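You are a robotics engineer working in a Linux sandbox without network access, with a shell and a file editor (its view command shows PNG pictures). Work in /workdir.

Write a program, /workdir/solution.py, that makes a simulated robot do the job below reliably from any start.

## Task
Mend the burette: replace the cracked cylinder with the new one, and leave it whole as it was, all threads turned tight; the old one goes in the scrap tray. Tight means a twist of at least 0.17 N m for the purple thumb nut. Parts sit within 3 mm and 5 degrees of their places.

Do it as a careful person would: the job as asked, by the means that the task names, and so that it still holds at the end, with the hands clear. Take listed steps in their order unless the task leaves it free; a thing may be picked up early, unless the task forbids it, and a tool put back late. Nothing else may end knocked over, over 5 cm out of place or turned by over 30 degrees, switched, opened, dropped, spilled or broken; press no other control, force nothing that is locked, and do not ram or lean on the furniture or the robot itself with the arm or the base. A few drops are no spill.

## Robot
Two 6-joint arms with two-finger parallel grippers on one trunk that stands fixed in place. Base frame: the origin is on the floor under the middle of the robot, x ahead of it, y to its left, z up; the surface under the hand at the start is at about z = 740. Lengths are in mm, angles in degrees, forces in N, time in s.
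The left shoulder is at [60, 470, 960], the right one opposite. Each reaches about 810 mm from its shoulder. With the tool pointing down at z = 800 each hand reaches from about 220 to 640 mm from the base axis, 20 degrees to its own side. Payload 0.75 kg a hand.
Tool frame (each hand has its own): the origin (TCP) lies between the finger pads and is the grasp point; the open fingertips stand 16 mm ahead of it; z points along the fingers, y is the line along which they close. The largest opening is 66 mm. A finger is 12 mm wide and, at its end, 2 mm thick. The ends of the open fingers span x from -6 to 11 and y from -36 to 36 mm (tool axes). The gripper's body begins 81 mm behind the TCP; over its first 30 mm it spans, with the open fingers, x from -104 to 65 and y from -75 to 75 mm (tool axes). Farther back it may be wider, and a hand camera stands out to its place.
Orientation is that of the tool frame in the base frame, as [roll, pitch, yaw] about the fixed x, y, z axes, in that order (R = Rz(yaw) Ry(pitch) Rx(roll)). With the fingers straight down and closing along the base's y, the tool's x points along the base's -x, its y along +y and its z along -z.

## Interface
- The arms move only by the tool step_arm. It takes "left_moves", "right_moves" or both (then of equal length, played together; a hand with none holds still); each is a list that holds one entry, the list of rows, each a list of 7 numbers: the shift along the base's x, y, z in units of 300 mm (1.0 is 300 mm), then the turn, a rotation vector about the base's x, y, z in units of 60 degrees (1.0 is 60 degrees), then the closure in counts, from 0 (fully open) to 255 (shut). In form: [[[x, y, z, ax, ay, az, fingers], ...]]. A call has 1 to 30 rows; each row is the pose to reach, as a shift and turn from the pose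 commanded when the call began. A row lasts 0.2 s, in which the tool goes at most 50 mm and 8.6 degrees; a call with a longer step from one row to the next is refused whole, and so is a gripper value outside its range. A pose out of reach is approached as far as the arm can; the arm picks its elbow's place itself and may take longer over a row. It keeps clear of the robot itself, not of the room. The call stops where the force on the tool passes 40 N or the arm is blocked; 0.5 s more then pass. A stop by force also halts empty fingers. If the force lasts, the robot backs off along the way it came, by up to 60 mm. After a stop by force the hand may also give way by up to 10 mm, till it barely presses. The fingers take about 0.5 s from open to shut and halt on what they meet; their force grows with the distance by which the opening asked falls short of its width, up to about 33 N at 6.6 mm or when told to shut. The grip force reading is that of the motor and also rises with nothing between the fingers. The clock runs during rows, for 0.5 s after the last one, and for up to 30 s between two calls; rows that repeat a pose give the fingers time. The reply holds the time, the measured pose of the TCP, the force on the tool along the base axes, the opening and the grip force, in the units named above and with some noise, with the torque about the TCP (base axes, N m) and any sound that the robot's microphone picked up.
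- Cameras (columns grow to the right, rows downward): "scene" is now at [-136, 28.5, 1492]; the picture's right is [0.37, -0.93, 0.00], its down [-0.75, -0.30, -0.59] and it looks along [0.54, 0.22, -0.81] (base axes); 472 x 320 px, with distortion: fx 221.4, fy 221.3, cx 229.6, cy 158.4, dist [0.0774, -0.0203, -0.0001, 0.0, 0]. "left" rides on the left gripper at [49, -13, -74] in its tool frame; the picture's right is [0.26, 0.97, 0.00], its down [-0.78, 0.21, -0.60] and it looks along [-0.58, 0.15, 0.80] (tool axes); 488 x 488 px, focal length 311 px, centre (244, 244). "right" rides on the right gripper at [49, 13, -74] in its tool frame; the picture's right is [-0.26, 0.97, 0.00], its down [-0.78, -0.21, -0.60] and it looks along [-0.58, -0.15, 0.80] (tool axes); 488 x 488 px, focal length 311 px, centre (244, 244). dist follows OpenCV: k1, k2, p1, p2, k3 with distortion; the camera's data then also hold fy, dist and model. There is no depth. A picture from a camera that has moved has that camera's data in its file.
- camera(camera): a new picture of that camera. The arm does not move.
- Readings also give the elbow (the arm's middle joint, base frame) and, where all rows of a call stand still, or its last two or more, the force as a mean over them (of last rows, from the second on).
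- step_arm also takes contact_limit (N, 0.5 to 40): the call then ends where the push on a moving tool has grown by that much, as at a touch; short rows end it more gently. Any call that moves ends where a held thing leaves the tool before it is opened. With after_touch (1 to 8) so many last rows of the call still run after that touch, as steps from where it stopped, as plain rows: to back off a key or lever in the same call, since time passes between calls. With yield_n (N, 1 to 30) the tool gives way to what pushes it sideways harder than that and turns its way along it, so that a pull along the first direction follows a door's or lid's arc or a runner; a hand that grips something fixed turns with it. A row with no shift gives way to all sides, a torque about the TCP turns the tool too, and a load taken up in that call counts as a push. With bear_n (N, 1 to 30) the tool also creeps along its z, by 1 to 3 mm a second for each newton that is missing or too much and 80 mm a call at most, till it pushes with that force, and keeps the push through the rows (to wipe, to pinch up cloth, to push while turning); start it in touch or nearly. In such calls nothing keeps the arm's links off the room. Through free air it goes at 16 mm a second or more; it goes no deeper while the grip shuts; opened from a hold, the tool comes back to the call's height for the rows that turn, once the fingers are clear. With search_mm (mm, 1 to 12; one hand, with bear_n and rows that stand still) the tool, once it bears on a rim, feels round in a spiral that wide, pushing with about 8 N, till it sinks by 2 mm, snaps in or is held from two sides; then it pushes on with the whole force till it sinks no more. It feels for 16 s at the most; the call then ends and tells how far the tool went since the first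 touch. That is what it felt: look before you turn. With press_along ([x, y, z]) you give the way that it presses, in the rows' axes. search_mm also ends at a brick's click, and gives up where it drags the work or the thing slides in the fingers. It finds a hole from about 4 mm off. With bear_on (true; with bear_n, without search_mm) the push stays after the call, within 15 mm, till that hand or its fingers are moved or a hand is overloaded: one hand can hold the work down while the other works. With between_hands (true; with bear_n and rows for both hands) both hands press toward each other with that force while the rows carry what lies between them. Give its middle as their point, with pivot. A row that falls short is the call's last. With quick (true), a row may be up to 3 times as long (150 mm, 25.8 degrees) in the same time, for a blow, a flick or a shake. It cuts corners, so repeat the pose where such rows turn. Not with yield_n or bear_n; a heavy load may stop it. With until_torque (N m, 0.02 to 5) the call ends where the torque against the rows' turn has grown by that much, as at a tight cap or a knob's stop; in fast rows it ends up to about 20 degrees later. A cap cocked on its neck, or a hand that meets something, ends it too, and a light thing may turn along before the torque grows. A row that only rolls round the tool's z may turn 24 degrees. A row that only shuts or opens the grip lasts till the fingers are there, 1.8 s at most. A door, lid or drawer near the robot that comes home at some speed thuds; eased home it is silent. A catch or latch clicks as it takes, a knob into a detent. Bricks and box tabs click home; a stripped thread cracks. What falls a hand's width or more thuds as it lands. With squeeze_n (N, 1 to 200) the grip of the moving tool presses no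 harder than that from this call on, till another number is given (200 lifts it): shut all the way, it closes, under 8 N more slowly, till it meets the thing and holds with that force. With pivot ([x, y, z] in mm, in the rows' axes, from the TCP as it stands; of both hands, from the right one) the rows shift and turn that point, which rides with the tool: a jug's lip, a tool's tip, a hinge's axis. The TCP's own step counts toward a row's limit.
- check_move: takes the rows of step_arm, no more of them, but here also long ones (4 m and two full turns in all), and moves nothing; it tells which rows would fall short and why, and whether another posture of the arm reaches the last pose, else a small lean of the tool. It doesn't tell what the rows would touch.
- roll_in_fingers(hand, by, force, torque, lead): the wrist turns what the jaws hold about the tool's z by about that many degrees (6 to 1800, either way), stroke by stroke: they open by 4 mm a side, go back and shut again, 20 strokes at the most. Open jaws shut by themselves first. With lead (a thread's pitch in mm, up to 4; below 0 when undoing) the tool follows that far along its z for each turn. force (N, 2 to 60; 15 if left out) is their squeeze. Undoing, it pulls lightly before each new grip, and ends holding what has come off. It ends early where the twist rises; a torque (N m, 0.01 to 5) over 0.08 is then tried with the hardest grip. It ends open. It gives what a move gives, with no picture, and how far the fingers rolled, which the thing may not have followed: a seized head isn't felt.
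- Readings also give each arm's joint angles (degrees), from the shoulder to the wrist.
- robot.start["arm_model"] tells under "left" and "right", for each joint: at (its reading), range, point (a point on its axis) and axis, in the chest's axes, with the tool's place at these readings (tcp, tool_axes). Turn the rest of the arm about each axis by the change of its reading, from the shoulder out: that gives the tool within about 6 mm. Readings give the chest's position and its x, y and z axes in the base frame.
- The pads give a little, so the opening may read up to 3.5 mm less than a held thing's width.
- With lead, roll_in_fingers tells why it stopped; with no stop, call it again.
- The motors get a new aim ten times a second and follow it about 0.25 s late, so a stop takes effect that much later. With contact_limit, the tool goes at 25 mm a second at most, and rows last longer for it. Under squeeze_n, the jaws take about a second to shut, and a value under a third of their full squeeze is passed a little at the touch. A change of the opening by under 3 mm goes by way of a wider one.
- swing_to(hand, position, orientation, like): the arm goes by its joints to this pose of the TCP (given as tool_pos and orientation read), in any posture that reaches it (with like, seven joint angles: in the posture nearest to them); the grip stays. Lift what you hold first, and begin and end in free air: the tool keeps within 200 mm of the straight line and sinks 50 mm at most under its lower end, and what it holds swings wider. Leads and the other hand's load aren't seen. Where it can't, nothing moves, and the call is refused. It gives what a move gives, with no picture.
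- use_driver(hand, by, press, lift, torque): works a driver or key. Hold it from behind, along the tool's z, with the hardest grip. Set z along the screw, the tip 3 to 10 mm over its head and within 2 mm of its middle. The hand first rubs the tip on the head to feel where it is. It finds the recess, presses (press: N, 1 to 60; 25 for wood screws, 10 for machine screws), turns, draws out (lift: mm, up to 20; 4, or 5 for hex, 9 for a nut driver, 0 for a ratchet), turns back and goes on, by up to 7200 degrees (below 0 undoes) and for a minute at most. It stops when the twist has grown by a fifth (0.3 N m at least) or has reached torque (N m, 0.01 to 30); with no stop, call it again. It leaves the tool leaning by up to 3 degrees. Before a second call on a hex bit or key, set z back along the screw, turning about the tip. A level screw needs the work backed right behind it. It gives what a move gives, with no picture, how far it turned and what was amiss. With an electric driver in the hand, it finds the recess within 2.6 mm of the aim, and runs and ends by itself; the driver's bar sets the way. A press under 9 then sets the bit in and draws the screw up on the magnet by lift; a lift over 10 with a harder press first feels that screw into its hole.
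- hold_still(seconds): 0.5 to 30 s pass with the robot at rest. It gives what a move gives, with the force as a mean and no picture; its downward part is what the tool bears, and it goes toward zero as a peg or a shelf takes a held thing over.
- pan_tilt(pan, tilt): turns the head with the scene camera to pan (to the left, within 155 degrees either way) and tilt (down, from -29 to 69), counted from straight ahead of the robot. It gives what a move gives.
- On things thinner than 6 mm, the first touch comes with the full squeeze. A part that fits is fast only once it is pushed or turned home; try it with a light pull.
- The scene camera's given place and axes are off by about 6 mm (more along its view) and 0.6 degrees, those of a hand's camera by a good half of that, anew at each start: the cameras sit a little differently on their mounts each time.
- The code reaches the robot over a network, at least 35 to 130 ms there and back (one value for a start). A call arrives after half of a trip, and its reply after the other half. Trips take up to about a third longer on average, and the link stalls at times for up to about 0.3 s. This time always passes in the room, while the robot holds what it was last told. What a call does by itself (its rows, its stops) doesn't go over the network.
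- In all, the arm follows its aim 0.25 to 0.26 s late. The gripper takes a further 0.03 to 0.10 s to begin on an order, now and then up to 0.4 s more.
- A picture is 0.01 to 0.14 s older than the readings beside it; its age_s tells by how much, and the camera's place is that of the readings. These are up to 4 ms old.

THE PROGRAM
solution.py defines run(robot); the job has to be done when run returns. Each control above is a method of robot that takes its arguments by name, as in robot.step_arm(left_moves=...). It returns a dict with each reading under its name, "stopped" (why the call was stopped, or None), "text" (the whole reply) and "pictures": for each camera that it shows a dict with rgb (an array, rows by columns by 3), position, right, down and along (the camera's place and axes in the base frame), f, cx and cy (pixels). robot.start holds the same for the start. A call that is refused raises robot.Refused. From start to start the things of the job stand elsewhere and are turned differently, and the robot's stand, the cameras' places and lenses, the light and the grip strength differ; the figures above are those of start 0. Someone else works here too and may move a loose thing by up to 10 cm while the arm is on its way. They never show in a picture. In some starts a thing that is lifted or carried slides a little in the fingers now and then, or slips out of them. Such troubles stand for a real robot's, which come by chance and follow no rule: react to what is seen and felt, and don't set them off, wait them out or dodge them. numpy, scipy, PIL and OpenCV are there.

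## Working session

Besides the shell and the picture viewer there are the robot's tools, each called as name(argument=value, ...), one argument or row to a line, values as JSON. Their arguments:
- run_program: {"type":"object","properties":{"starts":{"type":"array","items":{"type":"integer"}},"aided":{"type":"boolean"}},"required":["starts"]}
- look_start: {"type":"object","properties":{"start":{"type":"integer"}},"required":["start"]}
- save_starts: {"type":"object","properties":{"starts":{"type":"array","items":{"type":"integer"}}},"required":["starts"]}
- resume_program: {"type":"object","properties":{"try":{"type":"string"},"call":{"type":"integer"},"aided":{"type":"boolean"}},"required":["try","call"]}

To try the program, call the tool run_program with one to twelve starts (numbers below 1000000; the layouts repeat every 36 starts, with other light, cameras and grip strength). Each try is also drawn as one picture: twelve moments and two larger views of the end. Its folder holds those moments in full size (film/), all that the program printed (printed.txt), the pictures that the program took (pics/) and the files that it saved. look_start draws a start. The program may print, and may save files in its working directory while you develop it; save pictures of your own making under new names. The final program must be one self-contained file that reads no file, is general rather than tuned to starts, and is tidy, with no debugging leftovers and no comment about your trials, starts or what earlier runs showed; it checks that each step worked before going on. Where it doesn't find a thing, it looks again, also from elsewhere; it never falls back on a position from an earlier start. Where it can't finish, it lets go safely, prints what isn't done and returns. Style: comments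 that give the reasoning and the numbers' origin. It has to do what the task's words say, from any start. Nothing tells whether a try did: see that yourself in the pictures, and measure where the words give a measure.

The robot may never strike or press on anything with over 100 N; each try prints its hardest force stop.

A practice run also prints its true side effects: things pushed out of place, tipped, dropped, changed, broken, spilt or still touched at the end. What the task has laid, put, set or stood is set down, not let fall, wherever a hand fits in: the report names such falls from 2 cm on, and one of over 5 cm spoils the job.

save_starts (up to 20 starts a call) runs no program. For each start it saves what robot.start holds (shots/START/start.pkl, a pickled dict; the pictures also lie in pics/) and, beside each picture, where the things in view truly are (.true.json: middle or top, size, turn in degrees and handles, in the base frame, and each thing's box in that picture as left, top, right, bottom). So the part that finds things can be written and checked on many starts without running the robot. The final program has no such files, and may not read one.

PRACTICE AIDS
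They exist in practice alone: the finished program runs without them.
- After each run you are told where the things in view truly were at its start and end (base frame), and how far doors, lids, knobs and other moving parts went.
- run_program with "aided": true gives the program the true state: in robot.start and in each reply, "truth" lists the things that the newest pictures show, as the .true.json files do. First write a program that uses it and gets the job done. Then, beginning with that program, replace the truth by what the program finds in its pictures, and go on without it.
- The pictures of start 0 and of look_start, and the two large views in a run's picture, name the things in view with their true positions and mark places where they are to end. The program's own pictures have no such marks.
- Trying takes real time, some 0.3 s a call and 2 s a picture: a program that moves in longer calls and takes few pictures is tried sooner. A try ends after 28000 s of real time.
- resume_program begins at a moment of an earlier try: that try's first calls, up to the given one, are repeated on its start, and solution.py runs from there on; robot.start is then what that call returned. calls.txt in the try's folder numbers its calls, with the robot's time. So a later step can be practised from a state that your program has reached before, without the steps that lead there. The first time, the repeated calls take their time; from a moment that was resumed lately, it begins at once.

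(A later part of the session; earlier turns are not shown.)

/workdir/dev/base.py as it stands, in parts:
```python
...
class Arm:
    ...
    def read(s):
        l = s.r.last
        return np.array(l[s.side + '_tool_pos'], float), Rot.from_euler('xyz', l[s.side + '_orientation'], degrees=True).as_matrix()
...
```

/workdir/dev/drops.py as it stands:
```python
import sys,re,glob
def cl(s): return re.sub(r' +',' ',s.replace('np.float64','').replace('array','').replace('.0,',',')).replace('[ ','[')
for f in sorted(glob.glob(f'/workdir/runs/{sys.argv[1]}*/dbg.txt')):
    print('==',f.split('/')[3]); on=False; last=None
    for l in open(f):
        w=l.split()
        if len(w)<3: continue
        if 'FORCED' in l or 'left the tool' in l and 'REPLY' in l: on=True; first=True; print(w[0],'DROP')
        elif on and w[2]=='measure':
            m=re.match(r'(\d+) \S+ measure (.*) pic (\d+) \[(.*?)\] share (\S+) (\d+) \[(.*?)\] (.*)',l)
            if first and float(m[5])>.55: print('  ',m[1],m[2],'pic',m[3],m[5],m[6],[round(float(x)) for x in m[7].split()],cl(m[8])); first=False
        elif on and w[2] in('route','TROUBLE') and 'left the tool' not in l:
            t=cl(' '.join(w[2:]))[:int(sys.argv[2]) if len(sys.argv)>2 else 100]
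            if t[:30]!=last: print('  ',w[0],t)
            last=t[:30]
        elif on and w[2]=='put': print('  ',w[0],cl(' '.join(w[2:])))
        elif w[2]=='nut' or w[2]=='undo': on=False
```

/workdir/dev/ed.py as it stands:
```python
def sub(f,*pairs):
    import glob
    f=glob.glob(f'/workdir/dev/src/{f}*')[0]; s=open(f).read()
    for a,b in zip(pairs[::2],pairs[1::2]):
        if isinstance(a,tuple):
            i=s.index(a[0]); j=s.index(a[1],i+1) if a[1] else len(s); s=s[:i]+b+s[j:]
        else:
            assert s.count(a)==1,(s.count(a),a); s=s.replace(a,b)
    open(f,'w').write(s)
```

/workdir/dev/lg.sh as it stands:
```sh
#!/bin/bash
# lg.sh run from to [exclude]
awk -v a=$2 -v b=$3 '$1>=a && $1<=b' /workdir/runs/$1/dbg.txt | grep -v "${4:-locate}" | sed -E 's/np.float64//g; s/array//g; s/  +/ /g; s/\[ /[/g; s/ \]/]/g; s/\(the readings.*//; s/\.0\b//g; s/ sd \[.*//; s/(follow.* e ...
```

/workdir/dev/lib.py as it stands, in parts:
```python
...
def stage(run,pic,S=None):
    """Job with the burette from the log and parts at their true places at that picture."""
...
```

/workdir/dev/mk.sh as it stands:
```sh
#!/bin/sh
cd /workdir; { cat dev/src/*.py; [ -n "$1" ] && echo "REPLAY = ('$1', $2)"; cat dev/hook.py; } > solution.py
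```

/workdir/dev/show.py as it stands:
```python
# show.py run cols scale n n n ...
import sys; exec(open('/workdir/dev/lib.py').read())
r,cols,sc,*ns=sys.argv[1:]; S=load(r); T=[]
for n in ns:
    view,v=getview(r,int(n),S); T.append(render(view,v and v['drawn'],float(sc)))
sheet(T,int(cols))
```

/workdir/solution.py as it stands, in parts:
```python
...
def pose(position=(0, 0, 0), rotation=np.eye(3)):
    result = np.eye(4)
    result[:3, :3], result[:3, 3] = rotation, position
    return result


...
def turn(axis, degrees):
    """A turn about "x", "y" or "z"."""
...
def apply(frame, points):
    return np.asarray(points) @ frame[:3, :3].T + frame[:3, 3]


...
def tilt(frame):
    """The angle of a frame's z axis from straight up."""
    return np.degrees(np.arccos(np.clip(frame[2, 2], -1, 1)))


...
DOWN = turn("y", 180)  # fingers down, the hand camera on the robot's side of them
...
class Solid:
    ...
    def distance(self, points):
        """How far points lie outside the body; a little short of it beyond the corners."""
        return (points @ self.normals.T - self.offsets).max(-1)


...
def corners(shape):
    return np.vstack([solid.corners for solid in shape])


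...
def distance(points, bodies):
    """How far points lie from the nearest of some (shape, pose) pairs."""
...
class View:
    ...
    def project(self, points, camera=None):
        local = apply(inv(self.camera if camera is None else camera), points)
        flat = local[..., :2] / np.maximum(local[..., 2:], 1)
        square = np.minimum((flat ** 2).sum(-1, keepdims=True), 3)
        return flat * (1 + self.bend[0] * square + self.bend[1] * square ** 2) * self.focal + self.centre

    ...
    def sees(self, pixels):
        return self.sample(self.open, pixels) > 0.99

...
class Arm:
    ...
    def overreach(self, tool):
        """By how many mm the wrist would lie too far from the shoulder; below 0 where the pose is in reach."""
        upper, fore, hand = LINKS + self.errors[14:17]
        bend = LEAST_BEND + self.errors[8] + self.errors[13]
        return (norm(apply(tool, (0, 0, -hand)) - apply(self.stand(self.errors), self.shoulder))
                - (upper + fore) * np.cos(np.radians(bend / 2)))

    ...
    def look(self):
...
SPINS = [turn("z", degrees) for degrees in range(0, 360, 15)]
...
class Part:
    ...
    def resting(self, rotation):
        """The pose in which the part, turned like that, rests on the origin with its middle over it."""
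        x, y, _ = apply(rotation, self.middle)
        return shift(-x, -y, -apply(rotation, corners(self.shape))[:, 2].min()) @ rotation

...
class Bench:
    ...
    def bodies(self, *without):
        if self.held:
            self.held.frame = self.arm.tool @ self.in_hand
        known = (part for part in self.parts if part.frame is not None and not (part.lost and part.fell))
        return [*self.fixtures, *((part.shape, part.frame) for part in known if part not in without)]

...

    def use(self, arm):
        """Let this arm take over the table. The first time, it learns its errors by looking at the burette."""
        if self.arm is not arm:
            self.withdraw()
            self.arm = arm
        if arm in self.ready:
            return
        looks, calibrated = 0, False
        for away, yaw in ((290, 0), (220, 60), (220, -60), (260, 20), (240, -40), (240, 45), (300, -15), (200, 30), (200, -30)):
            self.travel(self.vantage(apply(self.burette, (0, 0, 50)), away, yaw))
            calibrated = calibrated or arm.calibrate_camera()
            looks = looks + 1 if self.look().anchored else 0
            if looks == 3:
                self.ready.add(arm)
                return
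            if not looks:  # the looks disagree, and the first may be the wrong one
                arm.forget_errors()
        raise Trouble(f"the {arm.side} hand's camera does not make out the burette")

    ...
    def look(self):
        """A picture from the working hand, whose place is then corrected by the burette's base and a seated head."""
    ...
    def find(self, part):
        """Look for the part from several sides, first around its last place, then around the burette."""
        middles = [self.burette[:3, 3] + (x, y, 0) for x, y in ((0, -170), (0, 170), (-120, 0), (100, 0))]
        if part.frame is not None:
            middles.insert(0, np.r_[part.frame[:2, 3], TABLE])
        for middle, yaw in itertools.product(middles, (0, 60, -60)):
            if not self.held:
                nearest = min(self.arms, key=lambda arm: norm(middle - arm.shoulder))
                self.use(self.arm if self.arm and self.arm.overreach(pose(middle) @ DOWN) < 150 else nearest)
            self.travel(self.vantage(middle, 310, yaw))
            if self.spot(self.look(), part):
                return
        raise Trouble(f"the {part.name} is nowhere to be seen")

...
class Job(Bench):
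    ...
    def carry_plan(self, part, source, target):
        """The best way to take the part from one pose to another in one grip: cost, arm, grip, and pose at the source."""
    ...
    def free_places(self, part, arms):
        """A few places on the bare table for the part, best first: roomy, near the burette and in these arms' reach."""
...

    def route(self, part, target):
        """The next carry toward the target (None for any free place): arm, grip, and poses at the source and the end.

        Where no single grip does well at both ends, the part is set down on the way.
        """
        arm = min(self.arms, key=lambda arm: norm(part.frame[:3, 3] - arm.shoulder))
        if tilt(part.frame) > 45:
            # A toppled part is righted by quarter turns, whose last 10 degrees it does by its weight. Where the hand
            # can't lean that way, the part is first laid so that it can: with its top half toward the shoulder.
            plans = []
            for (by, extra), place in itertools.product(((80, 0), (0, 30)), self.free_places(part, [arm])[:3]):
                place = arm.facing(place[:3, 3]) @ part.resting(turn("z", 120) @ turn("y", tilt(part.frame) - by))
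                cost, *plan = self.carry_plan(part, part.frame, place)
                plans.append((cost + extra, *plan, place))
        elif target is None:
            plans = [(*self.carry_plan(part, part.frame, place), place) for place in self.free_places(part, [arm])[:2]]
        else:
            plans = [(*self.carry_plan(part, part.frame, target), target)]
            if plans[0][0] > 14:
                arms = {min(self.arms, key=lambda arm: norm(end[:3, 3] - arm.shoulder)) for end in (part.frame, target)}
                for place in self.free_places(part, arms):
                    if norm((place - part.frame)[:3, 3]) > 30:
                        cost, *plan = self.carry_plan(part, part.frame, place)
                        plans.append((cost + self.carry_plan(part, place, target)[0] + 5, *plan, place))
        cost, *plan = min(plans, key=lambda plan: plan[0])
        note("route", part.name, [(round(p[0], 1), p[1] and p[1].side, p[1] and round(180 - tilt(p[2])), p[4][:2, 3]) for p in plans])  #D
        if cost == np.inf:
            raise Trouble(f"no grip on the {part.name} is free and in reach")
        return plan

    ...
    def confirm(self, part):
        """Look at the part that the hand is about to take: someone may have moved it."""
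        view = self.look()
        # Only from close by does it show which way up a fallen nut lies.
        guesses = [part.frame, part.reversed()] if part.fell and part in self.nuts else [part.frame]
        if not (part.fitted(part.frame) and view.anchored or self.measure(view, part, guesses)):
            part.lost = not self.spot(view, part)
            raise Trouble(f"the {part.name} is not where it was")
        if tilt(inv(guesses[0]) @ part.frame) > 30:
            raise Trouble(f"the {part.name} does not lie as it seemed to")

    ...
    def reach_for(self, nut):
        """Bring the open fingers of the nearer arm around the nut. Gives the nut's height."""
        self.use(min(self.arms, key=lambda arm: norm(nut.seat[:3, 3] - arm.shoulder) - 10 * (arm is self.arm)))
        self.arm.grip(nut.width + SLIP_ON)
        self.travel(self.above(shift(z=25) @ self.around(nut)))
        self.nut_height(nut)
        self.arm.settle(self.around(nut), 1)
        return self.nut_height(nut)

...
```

run_program(
  starts=[21,24,26,34,30,31],
  aided=true,
)

```text
start 21: the program ran to its end; ended at 1536 s after 505 calls; force stops 0; side effects: none; picture: runs/024_start21/film.png
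truly, at the start (base frame, mm): new cylinder middle [543.0, 304.0, 770.0], turned 32.0 degrees; valve head middle [450.0, 170.0, 841.0], turned -90.0 degrees; purple thumb nut middle [450.0, 214.0, 850.0], turned -90.0 degrees; purple thumb nut middle [450.0, 126.0, 850.0], turned -90.0 degrees; cracked cylinder middle [450.0, 170.0, 798.0], turned -90.0 degrees; scrap top [528.0, -53.0, 744.0], turned -109.0 degrees; scrap tray middle [528.0, -53.0, 754.0], turned -109.0 degrees
truly, at the end (base frame, mm): new cylinder middle [543.0, 304.0, 770.0], turned 32.0 degrees; valve head middle [385.0, 371.0, 753.0], turned -90.0 degrees; purple thumb nut middle [312.0, 219.0, 747.0], turned 129.0 degrees; purple thumb nut middle [314.0, 114.0, 747.0], turned 133.0 degrees; cracked cylinder middle [358.0, -6.0, 755.0], turned 89.0 degrees; scrap top [528.0, -53.0, 744.0], turned -109.0 degrees; folded purple works t-shirt middle [457.0, 655.0, 769.0], turned -89.0 degrees; folded purple works t-shirt middle [452.0, 657.0, 749.0], turned -91.0 degrees
Trying again: the left arm was stopped: held thing left the tool.
Giving up: many tries have not helped. Not done: put the cracked cylinder in the scrap tray; fit the new cylinder; turn its scale to the front; put the valve head back; put the left thumb nut back and tighten it; put the right thumb nut back and tighten it.

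start 24: the program ran to its end; ended at 309 s after 143 calls; force stops 0; side effects: pb cracked was dropped, not set down; picture: runs/024_start24/film.png
truly, at the start (base frame, mm): new cylinder middle [453.0, -116.0, 770.0], turned 58.0 degrees; valve head middle [450.0, 120.0, 841.0], turned -90.0 degrees; purple thumb nut middle [450.0, 164.0, 850.0], turned -90.0 degrees; purple thumb nut middle [450.0, 76.0, 850.0], turned -90.0 degrees; cracked cylinder middle [450.0, 120.0, 798.0], turned -90.0 degrees; scrap top [350.0, -60.0, 744.0], turned -90.0 degrees; scrap tray middle [350.0, -60.0, 754.0], turned -90.0 degrees; folded purple works t-shirt middle [457.0, 605.0, 769.0], turned -89.0 degrees; folded purple works t-shirt middle [452.0, 607.0, 749.0], turned -91.0 degrees; burette leaflet middle [724.0, 90.0, 873.0], turned -82.0 degrees
truly, at the end (base frame, mm): new cylinder middle [453.0, -116.0, 770.0], turned 58.0 degrees; valve head middle [371.0, 359.0, 753.0], turned -90.0 degrees; purple thumb nut middle [446.0, 267.0, 747.0], turned -141.0 degrees; purple thumb nut middle [324.0, 207.0, 747.0], turned 133.0 degrees; cracked cylinder middle [254.0, -124.0, 755.0], turned -58.0 degrees; scrap top [350.0, -60.0, 744.0], turned -90.0 degrees; folded purple works t-shirt middle [457.0, 605.0, 769.0], turned -89.0 degrees; folded purple works t-shirt middle [452.0, 607.0, 749.0], turned -91.0 degrees
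Trying again: the left arm was stopped: held thing left the tool.
Trying again: no grip on the cracked cylinder is free and in reach.
Trying again: no grip on the cracked cylinder is free and in reach.
Trying again: no grip on the cracked cylinder is free and in reach.
Giving up: no grip on the cracked cylinder is free and in reach. Not done: put the cracked cylinder in the scrap tray; fit the new cylinder; turn its scale to the front; put the valve head back; put the left thumb nut back and tighten it; put the right thumb nut back and tighten it.

start 26: the program ran to its end; ended at 945 s after 497 calls; force stops 0; side effects: none; picture: runs/024_start26/film.png
truly, at the start (base frame, mm): new cylinder middle [400.0, 142.0, 770.0], turned 99.0 degrees; valve head middle [450.0, 20.0, 841.0], turned -90.0 degrees; purple thumb nut middle [450.0, 64.0, 850.0], turned -90.0 degrees; purple thumb nut middle [450.0, -24.0, 850.0], turned -90.0 degrees; cracked cylinder middle [450.0, 20.0, 798.0], turned -90.0 degrees; scrap top [392.0, -113.0, 744.0], turned 160.0 degrees; scrap tray middle [392.0, -113.0, 754.0], turned 160.0 degrees; folded purple works t-shirt middle [457.0, 505.0, 769.0], turned -89.0 degrees; folded purple works t-shirt middle [452.0, 507.0, 749.0], turned -91.0 degrees
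truly, at the end (base frame, mm): new cylinder middle [450.0, 20.0, 798.0], turned -107.0 degrees; valve head middle [450.0, 20.0, 841.0], turned -90.0 degrees; purple thumb nut middle [450.0, 64.0, 856.0], turned -47.0 degrees; purple thumb nut middle [450.0, -24.0, 856.0], turned 20.0 degrees; cracked cylinder middle [393.0, -113.0, 774.0], turned -111.0 degrees; scrap top [392.0, -113.0, 744.0], turned 160.0 degrees; folded purple works t-shirt middle [457.0, 505.0, 769.0], turned -89.0 degrees; folded purple works t-shirt middle [452.0, 507.0, 749.0], turned -91.0 degrees; scrap tray middle [392.0, -113.0, 754.0], turned 160.0 degrees
Trying again: the left arm was stopped: held thing left the tool.
Trying again: the left arm was stopped: held thing left the tool.
Trying again: the left arm was stopped: held thing left the tool.
Trying again: the right thumb nut does not lie as it seemed to.
The burette is mended.

start 34: the program ran to its end; ended at 306 s after 143 calls; force stops 0; side effects: pb cracked was dropped, not set down; picture: runs/024_start34/film.png
truly, at the start (base frame, mm): new cylinder middle [521.0, -101.0, 770.0], turned -19.0 degrees; valve head middle [450.0, 120.0, 841.0], turned -90.0 degrees; purple thumb nut middle [450.0, 164.0, 850.0], turned -90.0 degrees; purple thumb nut middle [450.0, 76.0, 850.0], turned -90.0 degrees; cracked cylinder middle [450.0, 120.0, 798.0], turned -90.0 degrees; scrap top [404.0, -43.0, 744.0], turned 32.0 degrees; scrap tray middle [404.0, -43.0, 754.0], turned 32.0 degrees; burette leaflet middle [703.0, 57.0, 873.0], turned -84.0 degrees
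truly, at the end (base frame, mm): new cylinder middle [521.0, -101.0, 770.0], turned -19.0 degrees; valve head middle [444.0, 335.0, 753.0], turned -90.0 degrees; purple thumb nut middle [308.0, 169.0, 747.0], turned 131.0 degrees; purple thumb nut middle [309.0, 82.0, 747.0], turned 136.0 degrees; cracked cylinder middle [519.0, 5.0, 755.0], turned -42.0 degrees; scrap top [404.0, -43.0, 744.0], turned 32.0 degrees; folded purple works t-shirt middle [457.0, 605.0, 769.0], turned -89.0 degrees; folded purple works t-shirt middle [452.0, 607.0, 749.0], turned -91.0 degrees
Trying again: the left arm was stopped: held thing left the tool.
Trying again: no grip on the cracked cylinder is free and in reach.
Trying again: no grip on the cracked cylinder is free and in reach.
Trying again: no grip on the cracked cylinder is free and in reach.
Giving up: no grip on the cracked cylinder is free and in reach. Not done: put the cracked cylinder in the scrap tray; fit the new cylinder; turn its scale to the front; put the valve head back; put the left thumb nut back and tighten it; put the right thumb nut back and tighten it.

start 30: the program ran to its end; ended at 737 s after 252 calls; force stops 0; side effects: pb cracked broken; pb cracked was dropped, not set down; picture: runs/024_start30/film.png
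truly, at the start (base frame, mm): new cylinder middle [354.0, 121.0, 770.0], turned -40.0 degrees; valve head middle [450.0, 170.0, 841.0], turned -90.0 degrees; purple thumb nut middle [450.0, 214.0, 850.0], turned -90.0 degrees; purple thumb nut middle [450.0, 126.0, 850.0], turned -90.0 degrees; cracked cylinder middle [450.0, 170.0, 798.0], turned -90.0 degrees; scrap top [350.0, -10.0, 744.0], turned -90.0 degrees; scrap tray middle [350.0, -10.0, 754.0], turned -90.0 degrees
truly, at the end (base frame, mm): new cylinder middle [354.0, 121.0, 770.0], turned -40.0 degrees; valve head middle [342.0, 388.0, 753.0], turned -90.0 degrees; purple thumb nut middle [446.0, 329.0, 747.0], turned -145.0 degrees; purple thumb nut middle [311.0, 224.0, 747.0], turned 132.0 degrees; scrap top [350.0, -10.0, 744.0], turned -90.0 degrees; folded purple works t-shirt middle [457.0, 655.0, 769.0], turned -89.0 degrees; folded purple works t-shirt middle [452.0, 657.0, 749.0], turned -91.0 degrees
Trying again: the left arm was stopped: held thing left the tool.
Trying again: the cracked cylinder is nowhere to be seen.
Trying again: the cracked cylinder is nowhere to be seen.
Trying again: the cracked cylinder is nowhere to be seen.
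Giving up: the cracked cylinder is nowhere to be seen. Not done: put the cracked cylinder in the scrap tray; fit the new cylinder; turn its scale to the front; put the valve head back; put the left thumb nut back and tighten it; put the right thumb nut back and tighten it.

start 31: the program ran to its end; ended at 580 s after 236 calls; force stops 0; side effects: none; picture: runs/024_start31/film.png
truly, at the start (base frame, mm): new cylinder middle [489.0, -134.0, 770.0], turned 93.0 degrees; valve head middle [450.0, 120.0, 841.0], turned -90.0 degrees; purple thumb nut middle [450.0, 164.0, 850.0], turned -90.0 degrees; purple thumb nut middle [450.0, 76.0, 850.0], turned -90.0 degrees; cracked cylinder middle [450.0, 120.0, 798.0], turned -90.0 degrees; scrap top [415.0, -34.0, 744.0], turned 94.0 degrees; scrap tray middle [415.0, -34.0, 754.0], turned 94.0 degrees
truly, at the end (base frame, mm): new cylinder middle [289.0, -76.0, 755.0], turned -89.0 degrees; valve head middle [423.0, 329.0, 753.0], turned -90.0 degrees; purple thumb nut middle [319.0, 193.0, 747.0], turned 126.0 degrees; purple thumb nut middle [303.0, 106.0, 747.0], turned 134.0 degrees; cracked cylinder middle [415.0, -36.0, 774.0], turned -41.0 degrees; scrap top [415.0, -34.0, 744.0], turned 94.0 degrees; folded purple works t-shirt middle [457.0, 605.0, 769.0], turned -89.0 degrees; folded purple works t-shirt middle [452.0, 607.0, 749.0], turned -91.0 degrees
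Trying again: the right arm was stopped: held thing left the tool.
Trying again: the new cylinder is not where it was.
Trying again: the new cylinder is not where it was.
Trying again: the new cylinder is not where it was.
Giving up: the new cylinder is not where it was. Not done: fit the new cylinder; turn its scale to the front; put the valve head back; put the left thumb nut back and tighten it; put the right thumb nut back and tighten it.
```

```bash
cd /workdir && python3 dev/drops.py 024 70 | grep -v "route" | cut -c1-170
```

```text
== 024_start21
128 DROP
   132 cracked cylinder pic 45 0.96 50 [73, -85, 16, -13, 89, 13] [([552, 93, 755.0], -73, 90)]
   140 put cracked cylinder 2.35 [331.35 3.29 755.1 ]
   157 put cracked cylinder 1.97 [331.35 3.29 755.1 ]
   178 put cracked cylinder 0.9 [331.35 3.29 755.1 ]
   195 put cracked cylinder 0.9 [331.35 3.29 755.1 ]
   212 put cracked cylinder 1.75 [374.99 -0.64 755.1 ]
   233 put cracked cylinder 1.55 [374.99 -0.64 755.1 ]
   256 put cracked cylinder 1.58 [374.99 -0.64 755.1 ]
   276 put cracked cylinder 1.54 [374.99 -0.64 755.1 ]
   295 put cracked cylinder 1.58 [374.99 -0.64 755.1 ]
   320 put cracked cylinder 1.56 [374.99 -0.64 755.1 ]
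   340 put cracked cylinder 1.59 [374.99 -0.64 755.1 ]
   358 put cracked cylinder 1.58 [374.99 -0.64 755.1 ]
   377 put cracked cylinder 1.55 [374.99 -0.64 755.1 ]
   396 put cracked cylinder 1.57 [374.99 -0.64 755.1 ]
   420 put cracked cylinder 1.57 [374.99 -0.64 755.1 ]
   438 put cracked cylinder 1.57 [374.99 -0.64 755.1 ]
   456 put cracked cylinder 1.54 [374.99 -0.64 755.1 ]
   477 put cracked cylinder 1.56 [374.99 -0.64 755.1 ]
   495 put cracked cylinder 1.57 [374.99 -0.64 755.1 ]
== 024_start24
134 DROP
   138 cracked cylinder pic 45 0.98 58 [-172, -228, 16, 109, 31, -109] [([254, -124, 755.0], -58, 90)]
   138 TROUBLE no grip on the cracked cylinder is free and in reach
   139 TROUBLE no grip on the cracked cylinder is free and in reach
   140 TROUBLE no grip on the cracked cylinder is free and in reach
   141 TROUBLE no grip on the cracked cylinder is free and in reach
== 024_start26
175 DROP
   179 new cylinder pic 59 0.93 37 [-111, -53, 16, -62, 73, 62] [([345, -4, 755.0], -10, 90)]
   193 put new cylinder 7.88 [287.58 -70.47 742.6 ]
   215 put new cylinder 1.59 [447.56 8.11 768. ]
   265 put valve head 2.35 [447.56 8.11 828. ]
   306 put left thumb nut 1.46 [447.64 52.11 849. ]
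306 DROP
   320 left thumb nut pic 104 0.87 33 [28, 146, -1, 0, 0, 0] [([480, 165, 747.0], 177, 180), ([295, 28, 747.0], -175, 0)]
   332 put left thumb nut 7.85 [347.74 174. 754.91]
   354 put left thumb nut 9.52 [345.48 166.59 741.22]
   375 put left thumb nut 1.39 [447.64 52.11 849. ]
   412 put right thumb nut 3.16 [447.48 -35.88 849. ]
412 DROP
   416 right thumb nut pic 131 1.00 51 [-115, 139, 16, 0, -180, 0] [([450, 64, 856.0], -47, 0), ([335, 159, 747.0], 109, 180)]
   419 TROUBLE the right thumb nut does not lie as it seemed to
   429 put right thumb nut 8.03 [316.98 84.19 754.91]
   450 put right thumb nut 5.81 [315.35 76.62 741.22]
   471 put right thumb nut 3.53 [447.48 -35.88 849. ]
== 024_start30
125 DROP
   129 cracked cylinder pic 45 0.62 10 [-45, -457, 15, 46, 81, -46] [([-7923, -7396, -60000.0], -88, 90)]
   157 TROUBLE the cracked cylinder is nowhere to be seen
== 024_start31
174 DROP
   188 new cylinder pic 62 1.00 47 [182, -281, 14, -116, 21, 116] [([603, -150, 755.0], 70, 90)]
   200 put new cylinder 5.78 [315. -74.83 755. ]
   216 TROUBLE the new cylinder is not where it was
   222 TROUBLE the new cylinder is not where it was
   228 TROUBLE the new cylinder is not where it was
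   234 TROUBLE the new cylinder is not where it was
== 024_start34
132 DROP
   138 cracked cylinder pic 46 1.00 71 [89, -93, 15, 99, 44, -99] [([519, 5, 755.0], -42, 90)]
   138 TROUBLE no grip on the cracked cylinder is free and in reach
   139 TROUBLE no grip on the cracked cylinder is free and in reach
   140 TROUBLE no grip on the cracked cylinder is free and in reach
   141 TROUBLE no grip on the cracked cylinder is free and in reach
```

```bash
cd /workdir && grep "route" runs/024_start21/dbg.txt | sed -n '6p' | sed -E 's/np.float64//g; s/array//g; s/  +/ /g'; dev/lg.sh 024_start31 208 222 "locate\|follow" 150 | awk '{ if ($0 !~ /share 0.[0-3]/) print}' | cut -c1-160 | head -12; python3 dev/show.py 024_start31 3 1 $(awk '$1==216 && $3=="measure" {print $7}' runs/024_start31/dbg.txt | head -1)
```

```text
187 405s route cracked cylinder [(inf, None, None, ([342.63, 25.36])), (inf, None, None, ([387.95, 25.21])), (inf, None, None, ([297.29, 25.55])), ((33.8), 'left', 90, ([331.35, 3.29])), ((35.4), 'left', 102, ([378.22, 2.41])), ((34.9), 'left', 84, ([284.37, 4.39]))]
208 444s inhand new cylinder pic 68 [-0.0 0. 0.2 -0. 0.0 -0.0] share 1.0 48 at [-133.1 -193.8 14.6 126.8 0.6 -127.0] [([289, -76, 756], -88, 89)]
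213 470s search 70 [(0.79, ([254., -78., 755.])), (0.79, ([314., -78., 755.])), (0.63, ([259.02, -85.76, 755.]))]
213 470s measure new cylinder pic 70 [2.1 0.7 0.5 0. -0. 0.9] share 0.9 50 [-191.7 -197.7 15.5 -0.7 90. 0.7] [([289, -76, 755], -89, 90)]
213 470s measure new cylinder pic 70 [2.1 0.7 0.5 0. -0. 0.9] share 0.9 50 [-131.6 -196.7 15.5 126.7 1.1 -126.7] [([289, -76, 755], -89, 90)]
213 470s measure new cylinder pic 70 [-1.7 0.7 0.3 0. -0. -13.8] share 0.9 47 [-191.5 -197.8 15.3 -0.9 90. 0.9] [([289, -76, 755], -89, 90)]
213 470s measure new cylinder pic 70 [-1.7 0.7 0.3 0. -0. -13.8] share 0.9 47 [-131.5 -196.5 15.3 126.6 1.3 -126.6] [([289, -76, 755], -89, 90)]
213 470s measure new cylinder pic 70 [2.6 1.7 0.5 0. 0. 1.6] share 0.5 21 [-132.0 -203.0 15.5 -120.2 13.9 120.2] [([289, -76, 755], -89, 90)]
213 470s measure new cylinder pic 70 [2.2 0.6 0.5 -0. -0. 15.5] share 0.9 37 [-191.6 -197.6 15.5 -0.5 90. 0.5] [([289, -76, 755], -89, 90)]
213 470s route new cylinder [(inf, None, None, ([290.19, 15.4])), (inf, None, None, ([290.2 , -29.7])), (inf, None, None, ([290.21, -74.9])), ((34.3),
216 483s search 71 [(0.31, ([258., -74., 755.])), (0.31, ([318., -74., 755.])), (0.25, ([316.98, -85.76, 755.]))]
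216 483s TROUBLE the new cylinder is not where it was
219 498s search 72 [(0.78, ([254., -78., 755.])), (0.78, ([314., -78., 755.])), (0.59, ([259.02, -85.76, 755.]))]
```

View /workdir/dev/m.png

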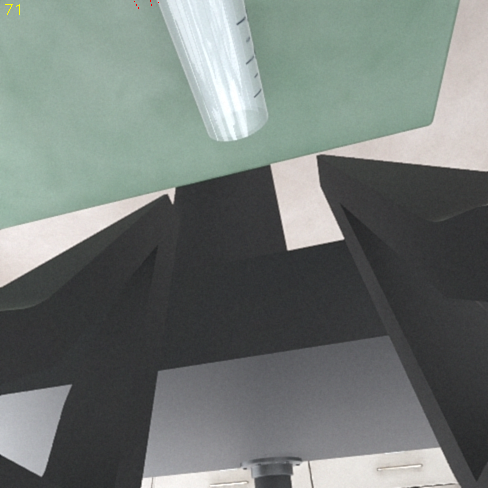

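```bash
cd /workdir && python3 - <<'E'
exec(open('dev/ed.py').read())
sub('60',("    def route(","        cost, *plan = min(plans"),'''    def route(self, part, target):
        """The next carry toward the target (None for any free place): arm, grip, and poses at the source and the end.

        A toppled part is first righted by quarter turns, whose last 10 degrees it does by its own
        weight. Where no single grip does well at both ends, the part is set down on the way.
        """
        lie, arm = 90 * round(tilt(part.frame) / 90), self.nearest(part.frame[:3, 3])
        targets = [target]
        if lie or target is None:
            targets = [place @ part.resting(turn("y", max(lie - 80, 0))) for place in self.free_places(part, [arm])[:2]]
        plans = [(*self.carry_plan(part, part.frame, target), target) for target in targets]
        if min(plan[0] for plan in plans) > (35 if lie else 14):
            places = self.free_places(part, [arm, self.nearest(targets[0][:3, 3])])
            for place, yaw in itertools.product(places, SPINS[::3] if lie else SPINS[:1]):
                place = place @ part.resting(yaw @ turn("y", lie))
                onward = self.carry_plan(part, place, targets[0])[0] + 5
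                if onward < min(plan[0] for plan in plans) and (lie or norm((place - part.frame)[:3, 3]) > 30):
                    cost, *plan = self.carry_plan(part, part.frame, place)
                    plans.append((cost + onward, *plan, place))
''',
"""        view = self.look()
        # Only from close by""","""        view = self.look()
        if view.sees(view.project(apply(part.frame, corners(part.shape)))).mean() < 0.5:
            return  # a leaning hand has it in sight only from lower down
        # Only from close by""")
sub('50',"""                nearest = min(self.arms, key=lambda arm: norm(middle - arm.shoulder))
                self.use(self.arm if self.arm and self.arm.overreach(pose(middle) @ DOWN) < 150 else nearest)
""","""                self.use(self.arm if self.arm and self.arm.overreach(pose(middle) @ DOWN) < 150 else self.nearest(middle))
""","""    def use(self, arm):""","""    def nearest(self, point):
        return min(self.arms, key=lambda arm: norm(point - arm.shoulder) - 10 * (arm is self.arm))

    def use(self, arm):""")
sub('60',"self.use(min(self.arms, key=lambda arm: norm(nut.seat[:3, 3] - arm.shoulder) - 10 * (arm is self.arm)))","self.use(self.nearest(nut.seat[:3, 3]))")
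E
cat > dev/an27.py <<'E'
import sys; exec(open('/workdir/dev/lib.py').read()); note=lambda *a:None
rng=np.random.default_rng(0)
for run in('024_start21','024_start31','024_start34'):
    job,_=stage(run,45); out=[]; t=_time.time()
    for k in range(10):
        part=(job.old,job.nuts[0])[k%2]; keep=part.frame
        while True:
            p=job.burette[:3,3]+np.r_[rng.uniform(-170,110),rng.uniform(-220,200),0]
            if distance(p+(0,0,10),job.bodies(part))>35: break
        part.frame=pose(p)@part.resting(turn('z',rng.uniform(0,360))@turn('y',90)); r=''
        for i in range(3):
            try: arm,g,_,part.frame=job.route(part,part.seat)
            except Trouble: r+='X'; break
            r+='L' if tilt(part.frame)>45 else 'U'
            if r[-1]=='U': break
        out.append(r+('(%d,%d)'%tuple(p[:2]) if 'X' in r else '')); part.frame=keep
    print(run,out,round(_time.time()-t))
E
python3 dev/an27.py; cat > dev/final.sh <<'E'
#!/bin/sh
cd /workdir; cat dev/src/*.py | grep -v '#D$' | python3 -c "
import sys,re
s=sys.stdin.read()
s=re.sub(r'\n{3,}(?=    )','\n\n',s); s=re.sub(r'\n+(?=# -{20,}\n# [A-Z])','\n\n\n',s)
print(s,end='')" > solution.py
E
chmod +x dev/final.sh; dev/mk.sh
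```

```text
024_start21 ['U', 'LU', 'LU', 'LU', 'X(532,102)', 'LU', 'LU', 'U', 'LU', 'LU'] 43
024_start31 ['LU', 'LU', 'LU', 'LU', 'LU', 'LU', 'LU', 'LU', 'LU', 'LU'] 34
024_start34 ['LU', 'U', 'LU', 'U', 'X(556,63)', 'LU', 'LU', 'LU', 'LU', 'X(566,40)'] 39
```

run_program(
  starts=[1000,1001,1002,1003,1004,1005,1006,1007,1008,1009,1010,1011],
)

```text
start 1000: the program ran to its end; ended at 729 s after 383 calls; force stops 0; side effects: none; picture: runs/025_start1000/film.png
truly, at the start (base frame, mm): new cylinder middle [538.0, -3.0, 770.0], turned 117.0 degrees; valve head middle [450.0, 170.0, 841.0], turned -90.0 degrees; purple thumb nut middle [450.0, 214.0, 850.0], turned -90.0 degrees; purple thumb nut middle [450.0, 126.0, 850.0], turned -90.0 degrees; cracked cylinder middle [450.0, 170.0, 798.0], turned -90.0 degrees; scrap top [390.0, 11.0, 744.0], turned 90.0 degrees; scrap tray middle [390.0, 11.0, 754.0], turned 90.0 degrees; folded purple works t-shirt middle [457.0, 655.0, 769.0], turned -89.0 degrees; folded purple works t-shirt middle [452.0, 657.0, 749.0], turned -91.0 degrees
truly, at the end (base frame, mm): new cylinder middle [450.0, 170.0, 798.0], turned -89.0 degrees; valve head middle [450.0, 170.0, 841.0], turned -91.0 degrees; purple thumb nut middle [450.0, 214.0, 850.0], turned 139.0 degrees; purple thumb nut middle [450.0, 126.0, 850.0], turned 70.0 degrees; cracked cylinder middle [391.0, 10.0, 774.0], turned -59.0 degrees; scrap top [390.0, 11.0, 744.0], turned 90.0 degrees; folded purple works t-shirt middle [457.0, 655.0, 769.0], turned -89.0 degrees; folded purple works t-shirt middle [452.0, 657.0, 749.0], turned -91.0 degrees
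Trying again: the new cylinder is not where it was.
Trying again: the left thumb nut is not where it was.
The burette is mended.

start 1001: the program ran to its end; ended at 659 s after 365 calls; force stops 0; side effects: none; picture: runs/025_start1001/film.png
truly, at the start (base frame, mm): new cylinder middle [515.0, 98.0, 770.0], turned -30.0 degrees; valve head middle [450.0, 220.0, 841.0], turned -90.0 degrees; purple thumb nut middle [450.0, 264.0, 850.0], turned -90.0 degrees; purple thumb nut middle [450.0, 176.0, 850.0], turned -90.0 degrees; cracked cylinder middle [450.0, 220.0, 798.0], turned -90.0 degrees; scrap top [417.0, 34.0, 744.0], turned -2.0 degrees; scrap tray middle [417.0, 34.0, 754.0], turned -2.0 degrees
truly, at the end (base frame, mm): new cylinder middle [450.0, 220.0, 798.0], turned -90.0 degrees; valve head middle [450.0, 220.0, 841.0], turned -91.0 degrees; purple thumb nut middle [450.0, 176.0, 850.0], turned 87.0 degrees; purple thumb nut middle [450.0, 264.0, 850.0], turned 107.0 degrees; cracked cylinder middle [417.0, 33.0, 774.0], turned -63.0 degrees; scrap top [417.0, 34.0, 744.0], turned -2.0 degrees; folded purple works t-shirt middle [457.0, 705.0, 769.0], turned -89.0 degrees; folded purple works t-shirt middle [452.0, 707.0, 749.0], turned -91.0 degrees
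Trying again: the right thumb nut is not where it was.
The burette is mended.

start 1002: the program ran to its end; ended at 652 s after 371 calls; force stops 0; side effects: none; picture: runs/025_start1002/film.png
truly, at the start (base frame, mm): new cylinder middle [354.0, 121.0, 770.0], turned -40.0 degrees; valve head middle [450.0, 170.0, 841.0], turned -90.0 degrees; purple thumb nut middle [450.0, 214.0, 850.0], turned -90.0 degrees; purple thumb nut middle [450.0, 126.0, 850.0], turned -90.0 degrees; cracked cylinder middle [450.0, 170.0, 798.0], turned -90.0 degrees; scrap top [350.0, -10.0, 744.0], turned -90.0 degrees; scrap tray middle [350.0, -10.0, 754.0], turned -90.0 degrees
truly, at the end (base frame, mm): new cylinder middle [450.0, 170.0, 798.0], turned -87.0 degrees; valve head middle [450.0, 169.0, 841.0], turned -90.0 degrees; purple thumb nut middle [450.0, 214.0, 850.0], turned 97.0 degrees; purple thumb nut middle [450.0, 126.0, 850.0], turned 86.0 degrees; cracked cylinder middle [351.0, -12.0, 774.0], turned -75.0 degrees; scrap top [350.0, -10.0, 744.0], turned -90.0 degrees; folded purple works t-shirt middle [457.0, 655.0, 769.0], turned -89.0 degrees; folded purple works t-shirt middle [452.0, 657.0, 749.0], turned -91.0 degrees
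The burette is mended.

start 1003: the program ran to its end; ended at 775 s after 436 calls; force stops 0; side effects: none; picture: runs/025_start1003/film.png
truly, at the start (base frame, mm): new cylinder middle [489.0, -134.0, 770.0], turned 93.0 degrees; valve head middle [450.0, 120.0, 841.0], turned -90.0 degrees; purple thumb nut middle [450.0, 164.0, 850.0], turned -90.0 degrees; purple thumb nut middle [450.0, 76.0, 850.0], turned -90.0 degrees; cracked cylinder middle [450.0, 120.0, 798.0], turned -90.0 degrees; scrap top [415.0, -34.0, 744.0], turned 94.0 degrees; scrap tray middle [415.0, -34.0, 754.0], turned 94.0 degrees
truly, at the end (base frame, mm): new cylinder middle [450.0, 120.0, 798.0], turned -90.0 degrees; valve head middle [450.0, 120.0, 841.0], turned -90.0 degrees; purple thumb nut middle [450.0, 164.0, 850.0], turned 96.0 degrees; purple thumb nut middle [450.0, 76.0, 850.0], turned 72.0 degrees; cracked cylinder middle [417.0, -35.0, 774.0], turned -36.0 degrees; scrap top [415.0, -34.0, 744.0], turned 94.0 degrees; folded purple works t-shirt middle [457.0, 605.0, 769.0], turned -89.0 degrees; folded purple works t-shirt middle [452.0, 607.0, 749.0], turned -91.0 degrees
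The burette is mended.

start 1004: the program ran to its end; ended at 727 s after 419 calls; force stops 0; side effects: none; picture: runs/025_start1004/film.png
truly, at the start (base frame, mm): new cylinder middle [558.0, 235.0, 770.0], turned 141.0 degrees; valve head middle [500.0, 120.0, 841.0], turned -90.0 degrees; purple thumb nut middle [500.0, 164.0, 850.0], turned -90.0 degrees; purple thumb nut middle [500.0, 76.0, 850.0], turned -90.0 degrees; cracked cylinder middle [500.0, 120.0, 798.0], turned -90.0 degrees; scrap top [400.0, -60.0, 744.0], turned -90.0 degrees; scrap tray middle [400.0, -60.0, 754.0], turned -90.0 degrees
truly, at the end (base frame, mm): new cylinder middle [499.0, 120.0, 798.0], turned -91.0 degrees; valve head middle [500.0, 120.0, 841.0], turned -90.0 degrees; purple thumb nut middle [500.0, 164.0, 850.0], turned 103.0 degrees; purple thumb nut middle [500.0, 76.0, 850.0], turned 42.0 degrees; cracked cylinder middle [400.0, -63.0, 774.0], turned -59.0 degrees; scrap top [400.0, -60.0, 744.0], turned -90.0 degrees; folded purple works t-shirt middle [507.0, 605.0, 769.0], turned -89.0 degrees; folded purple works t-shirt middle [502.0, 607.0, 749.0], turned -91.0 degrees
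Trying again: the left arm was stopped: stopped in row 14 (left hand): the arm was blocked (hand on something outside); the commanded pose is now the measured one.
The burette is mended.

start 1005: the program ran to its end; ended at 691 s after 437 calls; force stops 0; side effects: none; picture: runs/025_start1005/film.png
truly, at the start (base frame, mm): new cylinder middle [501.0, -184.0, 770.0], turned 85.0 degrees; valve head middle [450.0, 20.0, 841.0], turned -90.0 degrees; purple thumb nut middle [450.0, 64.0, 850.0], turned -90.0 degrees; purple thumb nut middle [450.0, -24.0, 850.0], turned -90.0 degrees; cracked cylinder middle [450.0, 20.0, 798.0], turned -90.0 degrees; scrap top [383.0, -129.0, 744.0], turned 76.0 degrees; scrap tray middle [383.0, -129.0, 754.0], turned 76.0 degrees
truly, at the end (base frame, mm): new cylinder middle [450.0, 20.0, 798.0], turned -92.0 degrees; valve head middle [451.0, 20.0, 841.0], turned -90.0 degrees; purple thumb nut middle [318.0, 96.0, 747.0], turned 134.0 degrees; purple thumb nut middle [302.0, 9.0, 747.0], turned -118.0 degrees; cracked cylinder middle [385.0, -127.0, 774.0], turned -119.0 degrees; scrap top [383.0, -129.0, 744.0], turned 76.0 degrees; folded purple works t-shirt middle [457.0, 505.0, 769.0], turned -89.0 degrees; folded purple works t-shirt middle [452.0, 507.0, 749.0], turned -91.0 degrees; scrap tray middle [383.0, -129.0, 754.0], turned 76.0 degrees
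Trying again: the left thumb nut does not go down to its seat.
Trying again: the left thumb nut does not go down to its seat.
Trying again: the left thumb nut does not go down to its seat.
Giving up: the left thumb nut does not go down to its seat. Not done: put the left thumb nut back and tighten it; put the right thumb nut back and tighten it.

start 1006: the program ran to its end; ended at 795 s after 420 calls; force stops 0; side effects: none; picture: runs/025_start1006/film.png
truly, at the start (base frame, mm): new cylinder middle [521.0, -101.0, 770.0], turned -19.0 degrees; valve head middle [450.0, 120.0, 841.0], turned -90.0 degrees; purple thumb nut middle [450.0, 164.0, 850.0], turned -90.0 degrees; purple thumb nut middle [450.0, 76.0, 850.0], turned -90.0 degrees; cracked cylinder middle [450.0, 120.0, 798.0], turned -90.0 degrees; scrap top [404.0, -43.0, 744.0], turned 32.0 degrees; scrap tray middle [404.0, -43.0, 754.0], turned 32.0 degrees; burette leaflet middle [703.0, 57.0, 873.0], turned -84.0 degrees
truly, at the end (base frame, mm): valve head middle [450.0, 120.0, 841.0], turned -91.0 degrees; purple thumb nut middle [450.0, 164.0, 850.0], turned 105.0 degrees; purple thumb nut middle [450.0, 76.0, 850.0], turned 85.0 degrees; cracked cylinder middle [404.0, -45.0, 774.0], turned -45.0 degrees; scrap top [404.0, -43.0, 744.0], turned 32.0 degrees; folded purple works t-shirt middle [457.0, 605.0, 769.0], turned -89.0 degrees; folded purple works t-shirt middle [452.0, 607.0, 749.0], turned -91.0 degrees
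The burette is mended.

start 1007: the program ran to its end; ended at 849 s after 478 calls; force stops 0; side effects: none; picture: runs/025_start1007/film.png
truly, at the start (base frame, mm): new cylinder middle [316.0, -54.0, 770.0], turned -67.0 degrees; valve head middle [450.0, 20.0, 841.0], turned -90.0 degrees; purple thumb nut middle [450.0, 64.0, 850.0], turned -90.0 degrees; purple thumb nut middle [450.0, -24.0, 850.0], turned -90.0 degrees; cracked cylinder middle [450.0, 20.0, 798.0], turned -90.0 degrees; scrap top [350.0, -160.0, 744.0], turned -90.0 degrees; scrap tray middle [350.0, -160.0, 754.0], turned -90.0 degrees; burette leaflet middle [675.0, 26.0, 873.0], turned -69.0 degrees
truly, at the end (base frame, mm): new cylinder middle [450.0, 20.0, 798.0], turned -90.0 degrees; valve head middle [450.0, 20.0, 841.0], turned -91.0 degrees; purple thumb nut middle [450.0, 64.0, 850.0], turned -86.0 degrees; purple thumb nut middle [450.0, -24.0, 850.0], turned 162.0 degrees; cracked cylinder middle [351.0, -157.0, 774.0], turned -120.0 degrees; scrap top [350.0, -160.0, 744.0], turned -90.0 degrees; folded purple works t-shirt middle [457.0, 505.0, 769.0], turned -89.0 degrees; folded purple works t-shirt middle [452.0, 507.0, 749.0], turned -91.0 degrees; scrap tray middle [350.0, -160.0, 754.0], turned -90.0 degrees
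The burette is mended.

start 1008: the program ran to its end; ended at 765 s after 441 calls; force stops 0; side effects: none; picture: runs/025_start1008/film.png
truly, at the start (base frame, mm): new cylinder middle [361.0, 49.0, 770.0], turned -40.0 degrees; valve head middle [450.0, 170.0, 841.0], turned -90.0 degrees; purple thumb nut middle [450.0, 214.0, 850.0], turned -90.0 degrees; purple thumb nut middle [450.0, 126.0, 850.0], turned -90.0 degrees; cracked cylinder middle [450.0, 170.0, 798.0], turned -90.0 degrees; scrap top [570.0, 68.0, 744.0], turned 89.0 degrees; scrap tray middle [570.0, 68.0, 754.0], turned 89.0 degrees
truly, at the end (base frame, mm): new cylinder middle [450.0, 170.0, 798.0], turned -93.0 degrees; valve head middle [450.0, 170.0, 841.0], turned -91.0 degrees; purple thumb nut middle [450.0, 214.0, 850.0], turned 104.0 degrees; purple thumb nut middle [450.0, 126.0, 850.0], turned 69.0 degrees; cracked cylinder middle [567.0, 69.0, 774.0], turned -44.0 degrees; scrap top [570.0, 68.0, 744.0], turned 89.0 degrees; folded purple works t-shirt middle [457.0, 655.0, 769.0], turned -89.0 degrees; folded purple works t-shirt middle [452.0, 657.0, 749.0], turned -91.0 degrees
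Trying again: the right thumb nut is not where it was.
The burette is mended.

start 1009: the program ran to its end; ended at 677 s after 421 calls; force stops 0; side effects: none; picture: runs/025_start1009/film.png
truly, at the start (base frame, mm): new cylinder middle [362.0, -96.0, 770.0], turned -20.0 degrees; valve head middle [450.0, 20.0, 841.0], turned -90.0 degrees; purple thumb nut middle [450.0, 64.0, 850.0], turned -90.0 degrees; purple thumb nut middle [450.0, -24.0, 850.0], turned -90.0 degrees; cracked cylinder middle [450.0, 20.0, 798.0], turned -90.0 degrees; scrap top [530.0, -177.0, 744.0], turned 166.0 degrees; scrap tray middle [530.0, -177.0, 754.0], turned 166.0 degrees
truly, at the end (base frame, mm): new cylinder middle [450.0, 20.0, 798.0], turned -89.0 degrees; valve head middle [450.0, 20.0, 841.0], turned -90.0 degrees; purple thumb nut middle [323.0, 98.0, 747.0], turned 136.0 degrees; purple thumb nut middle [308.0, -22.0, 747.0], turned -112.0 degrees; cracked cylinder middle [539.0, -178.0, 774.0], turned -134.0 degrees; scrap top [530.0, -177.0, 744.0], turned 166.0 degrees; folded purple works t-shirt middle [457.0, 505.0, 769.0], turned -89.0 degrees; folded purple works t-shirt middle [452.0, 507.0, 749.0], turned -91.0 degrees; scrap tray middle [530.0, -177.0, 754.0], turned 166.0 degrees
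Trying again: the left thumb nut does not go down to its seat.
Trying again: the left thumb nut does not go down to its seat.
Trying again: the left thumb nut does not go down to its seat.
Giving up: the left thumb nut does not go down to its seat. Not done: put the left thumb nut back and tighten it; put the right thumb nut back and tighten it.

start 1010: the program ran to its end; ended at 867 s after 496 calls; force stops 0; side effects: none; picture: runs/025_start1010/film.png
truly, at the start (base frame, mm): new cylinder middle [469.0, -82.0, 770.0], turned -156.0 degrees; valve head middle [500.0, 170.0, 841.0], turned -90.0 degrees; purple thumb nut middle [500.0, 214.0, 850.0], turned -90.0 degrees; purple thumb nut middle [500.0, 126.0, 850.0], turned -90.0 degrees; cracked cylinder middle [500.0, 170.0, 798.0], turned -90.0 degrees; scrap top [434.0, 20.0, 744.0], turned 158.0 degrees; scrap tray middle [434.0, 20.0, 754.0], turned 158.0 degrees
truly, at the end (base frame, mm): valve head middle [500.0, 169.0, 841.0], turned -91.0 degrees; purple thumb nut middle [500.0, 214.0, 850.0], turned 117.0 degrees; purple thumb nut middle [500.0, 126.0, 850.0], turned 87.0 degrees; cracked cylinder middle [435.0, 17.0, 774.0], turned -66.0 degrees; scrap top [434.0, 20.0, 744.0], turned 158.0 degrees; folded purple works t-shirt middle [507.0, 655.0, 769.0], turned -89.0 degrees; folded purple works t-shirt middle [502.0, 657.0, 749.0], turned -91.0 degrees
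Trying again: the new cylinder is not where it was.
Trying again: the left thumb nut does not go down to its seat.
Trying again: the left thumb nut does not go down to its seat.
The burette is mended.

start 1011: the program ran to its end; ended at 713 s after 400 calls; force stops 0; side effects: none; picture: runs/025_start1011/film.png
truly, at the start (base frame, mm): new cylinder middle [375.0, 179.0, 770.0], turned 80.0 degrees; valve head middle [450.0, 120.0, 841.0], turned -90.0 degrees; purple thumb nut middle [450.0, 164.0, 850.0], turned -90.0 degrees; purple thumb nut middle [450.0, 76.0, 850.0], turned -90.0 degrees; cracked cylinder middle [450.0, 120.0, 798.0], turned -90.0 degrees; scrap top [389.0, -32.0, 744.0], turned -129.0 degrees; scrap tray middle [389.0, -32.0, 754.0], turned -129.0 degrees; burette leaflet middle [719.0, 79.0, 873.0], turned -99.0 degrees
truly, at the end (base frame, mm): new cylinder middle [450.0, 120.0, 798.0], turned -90.0 degrees; valve head middle [450.0, 120.0, 841.0], turned -90.0 degrees; purple thumb nut middle [450.0, 164.0, 850.0], turned 107.0 degrees; purple thumb nut middle [450.0, 76.0, 850.0], turned 93.0 degrees; cracked cylinder middle [391.0, -34.0, 774.0], turned -45.0 degrees; scrap top [389.0, -32.0, 744.0], turned -129.0 degrees; folded purple works t-shirt middle [457.0, 605.0, 769.0], turned -89.0 degrees; folded purple works t-shirt middle [452.0, 607.0, 749.0], turned -91.0 degrees
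The burette is mended.
```

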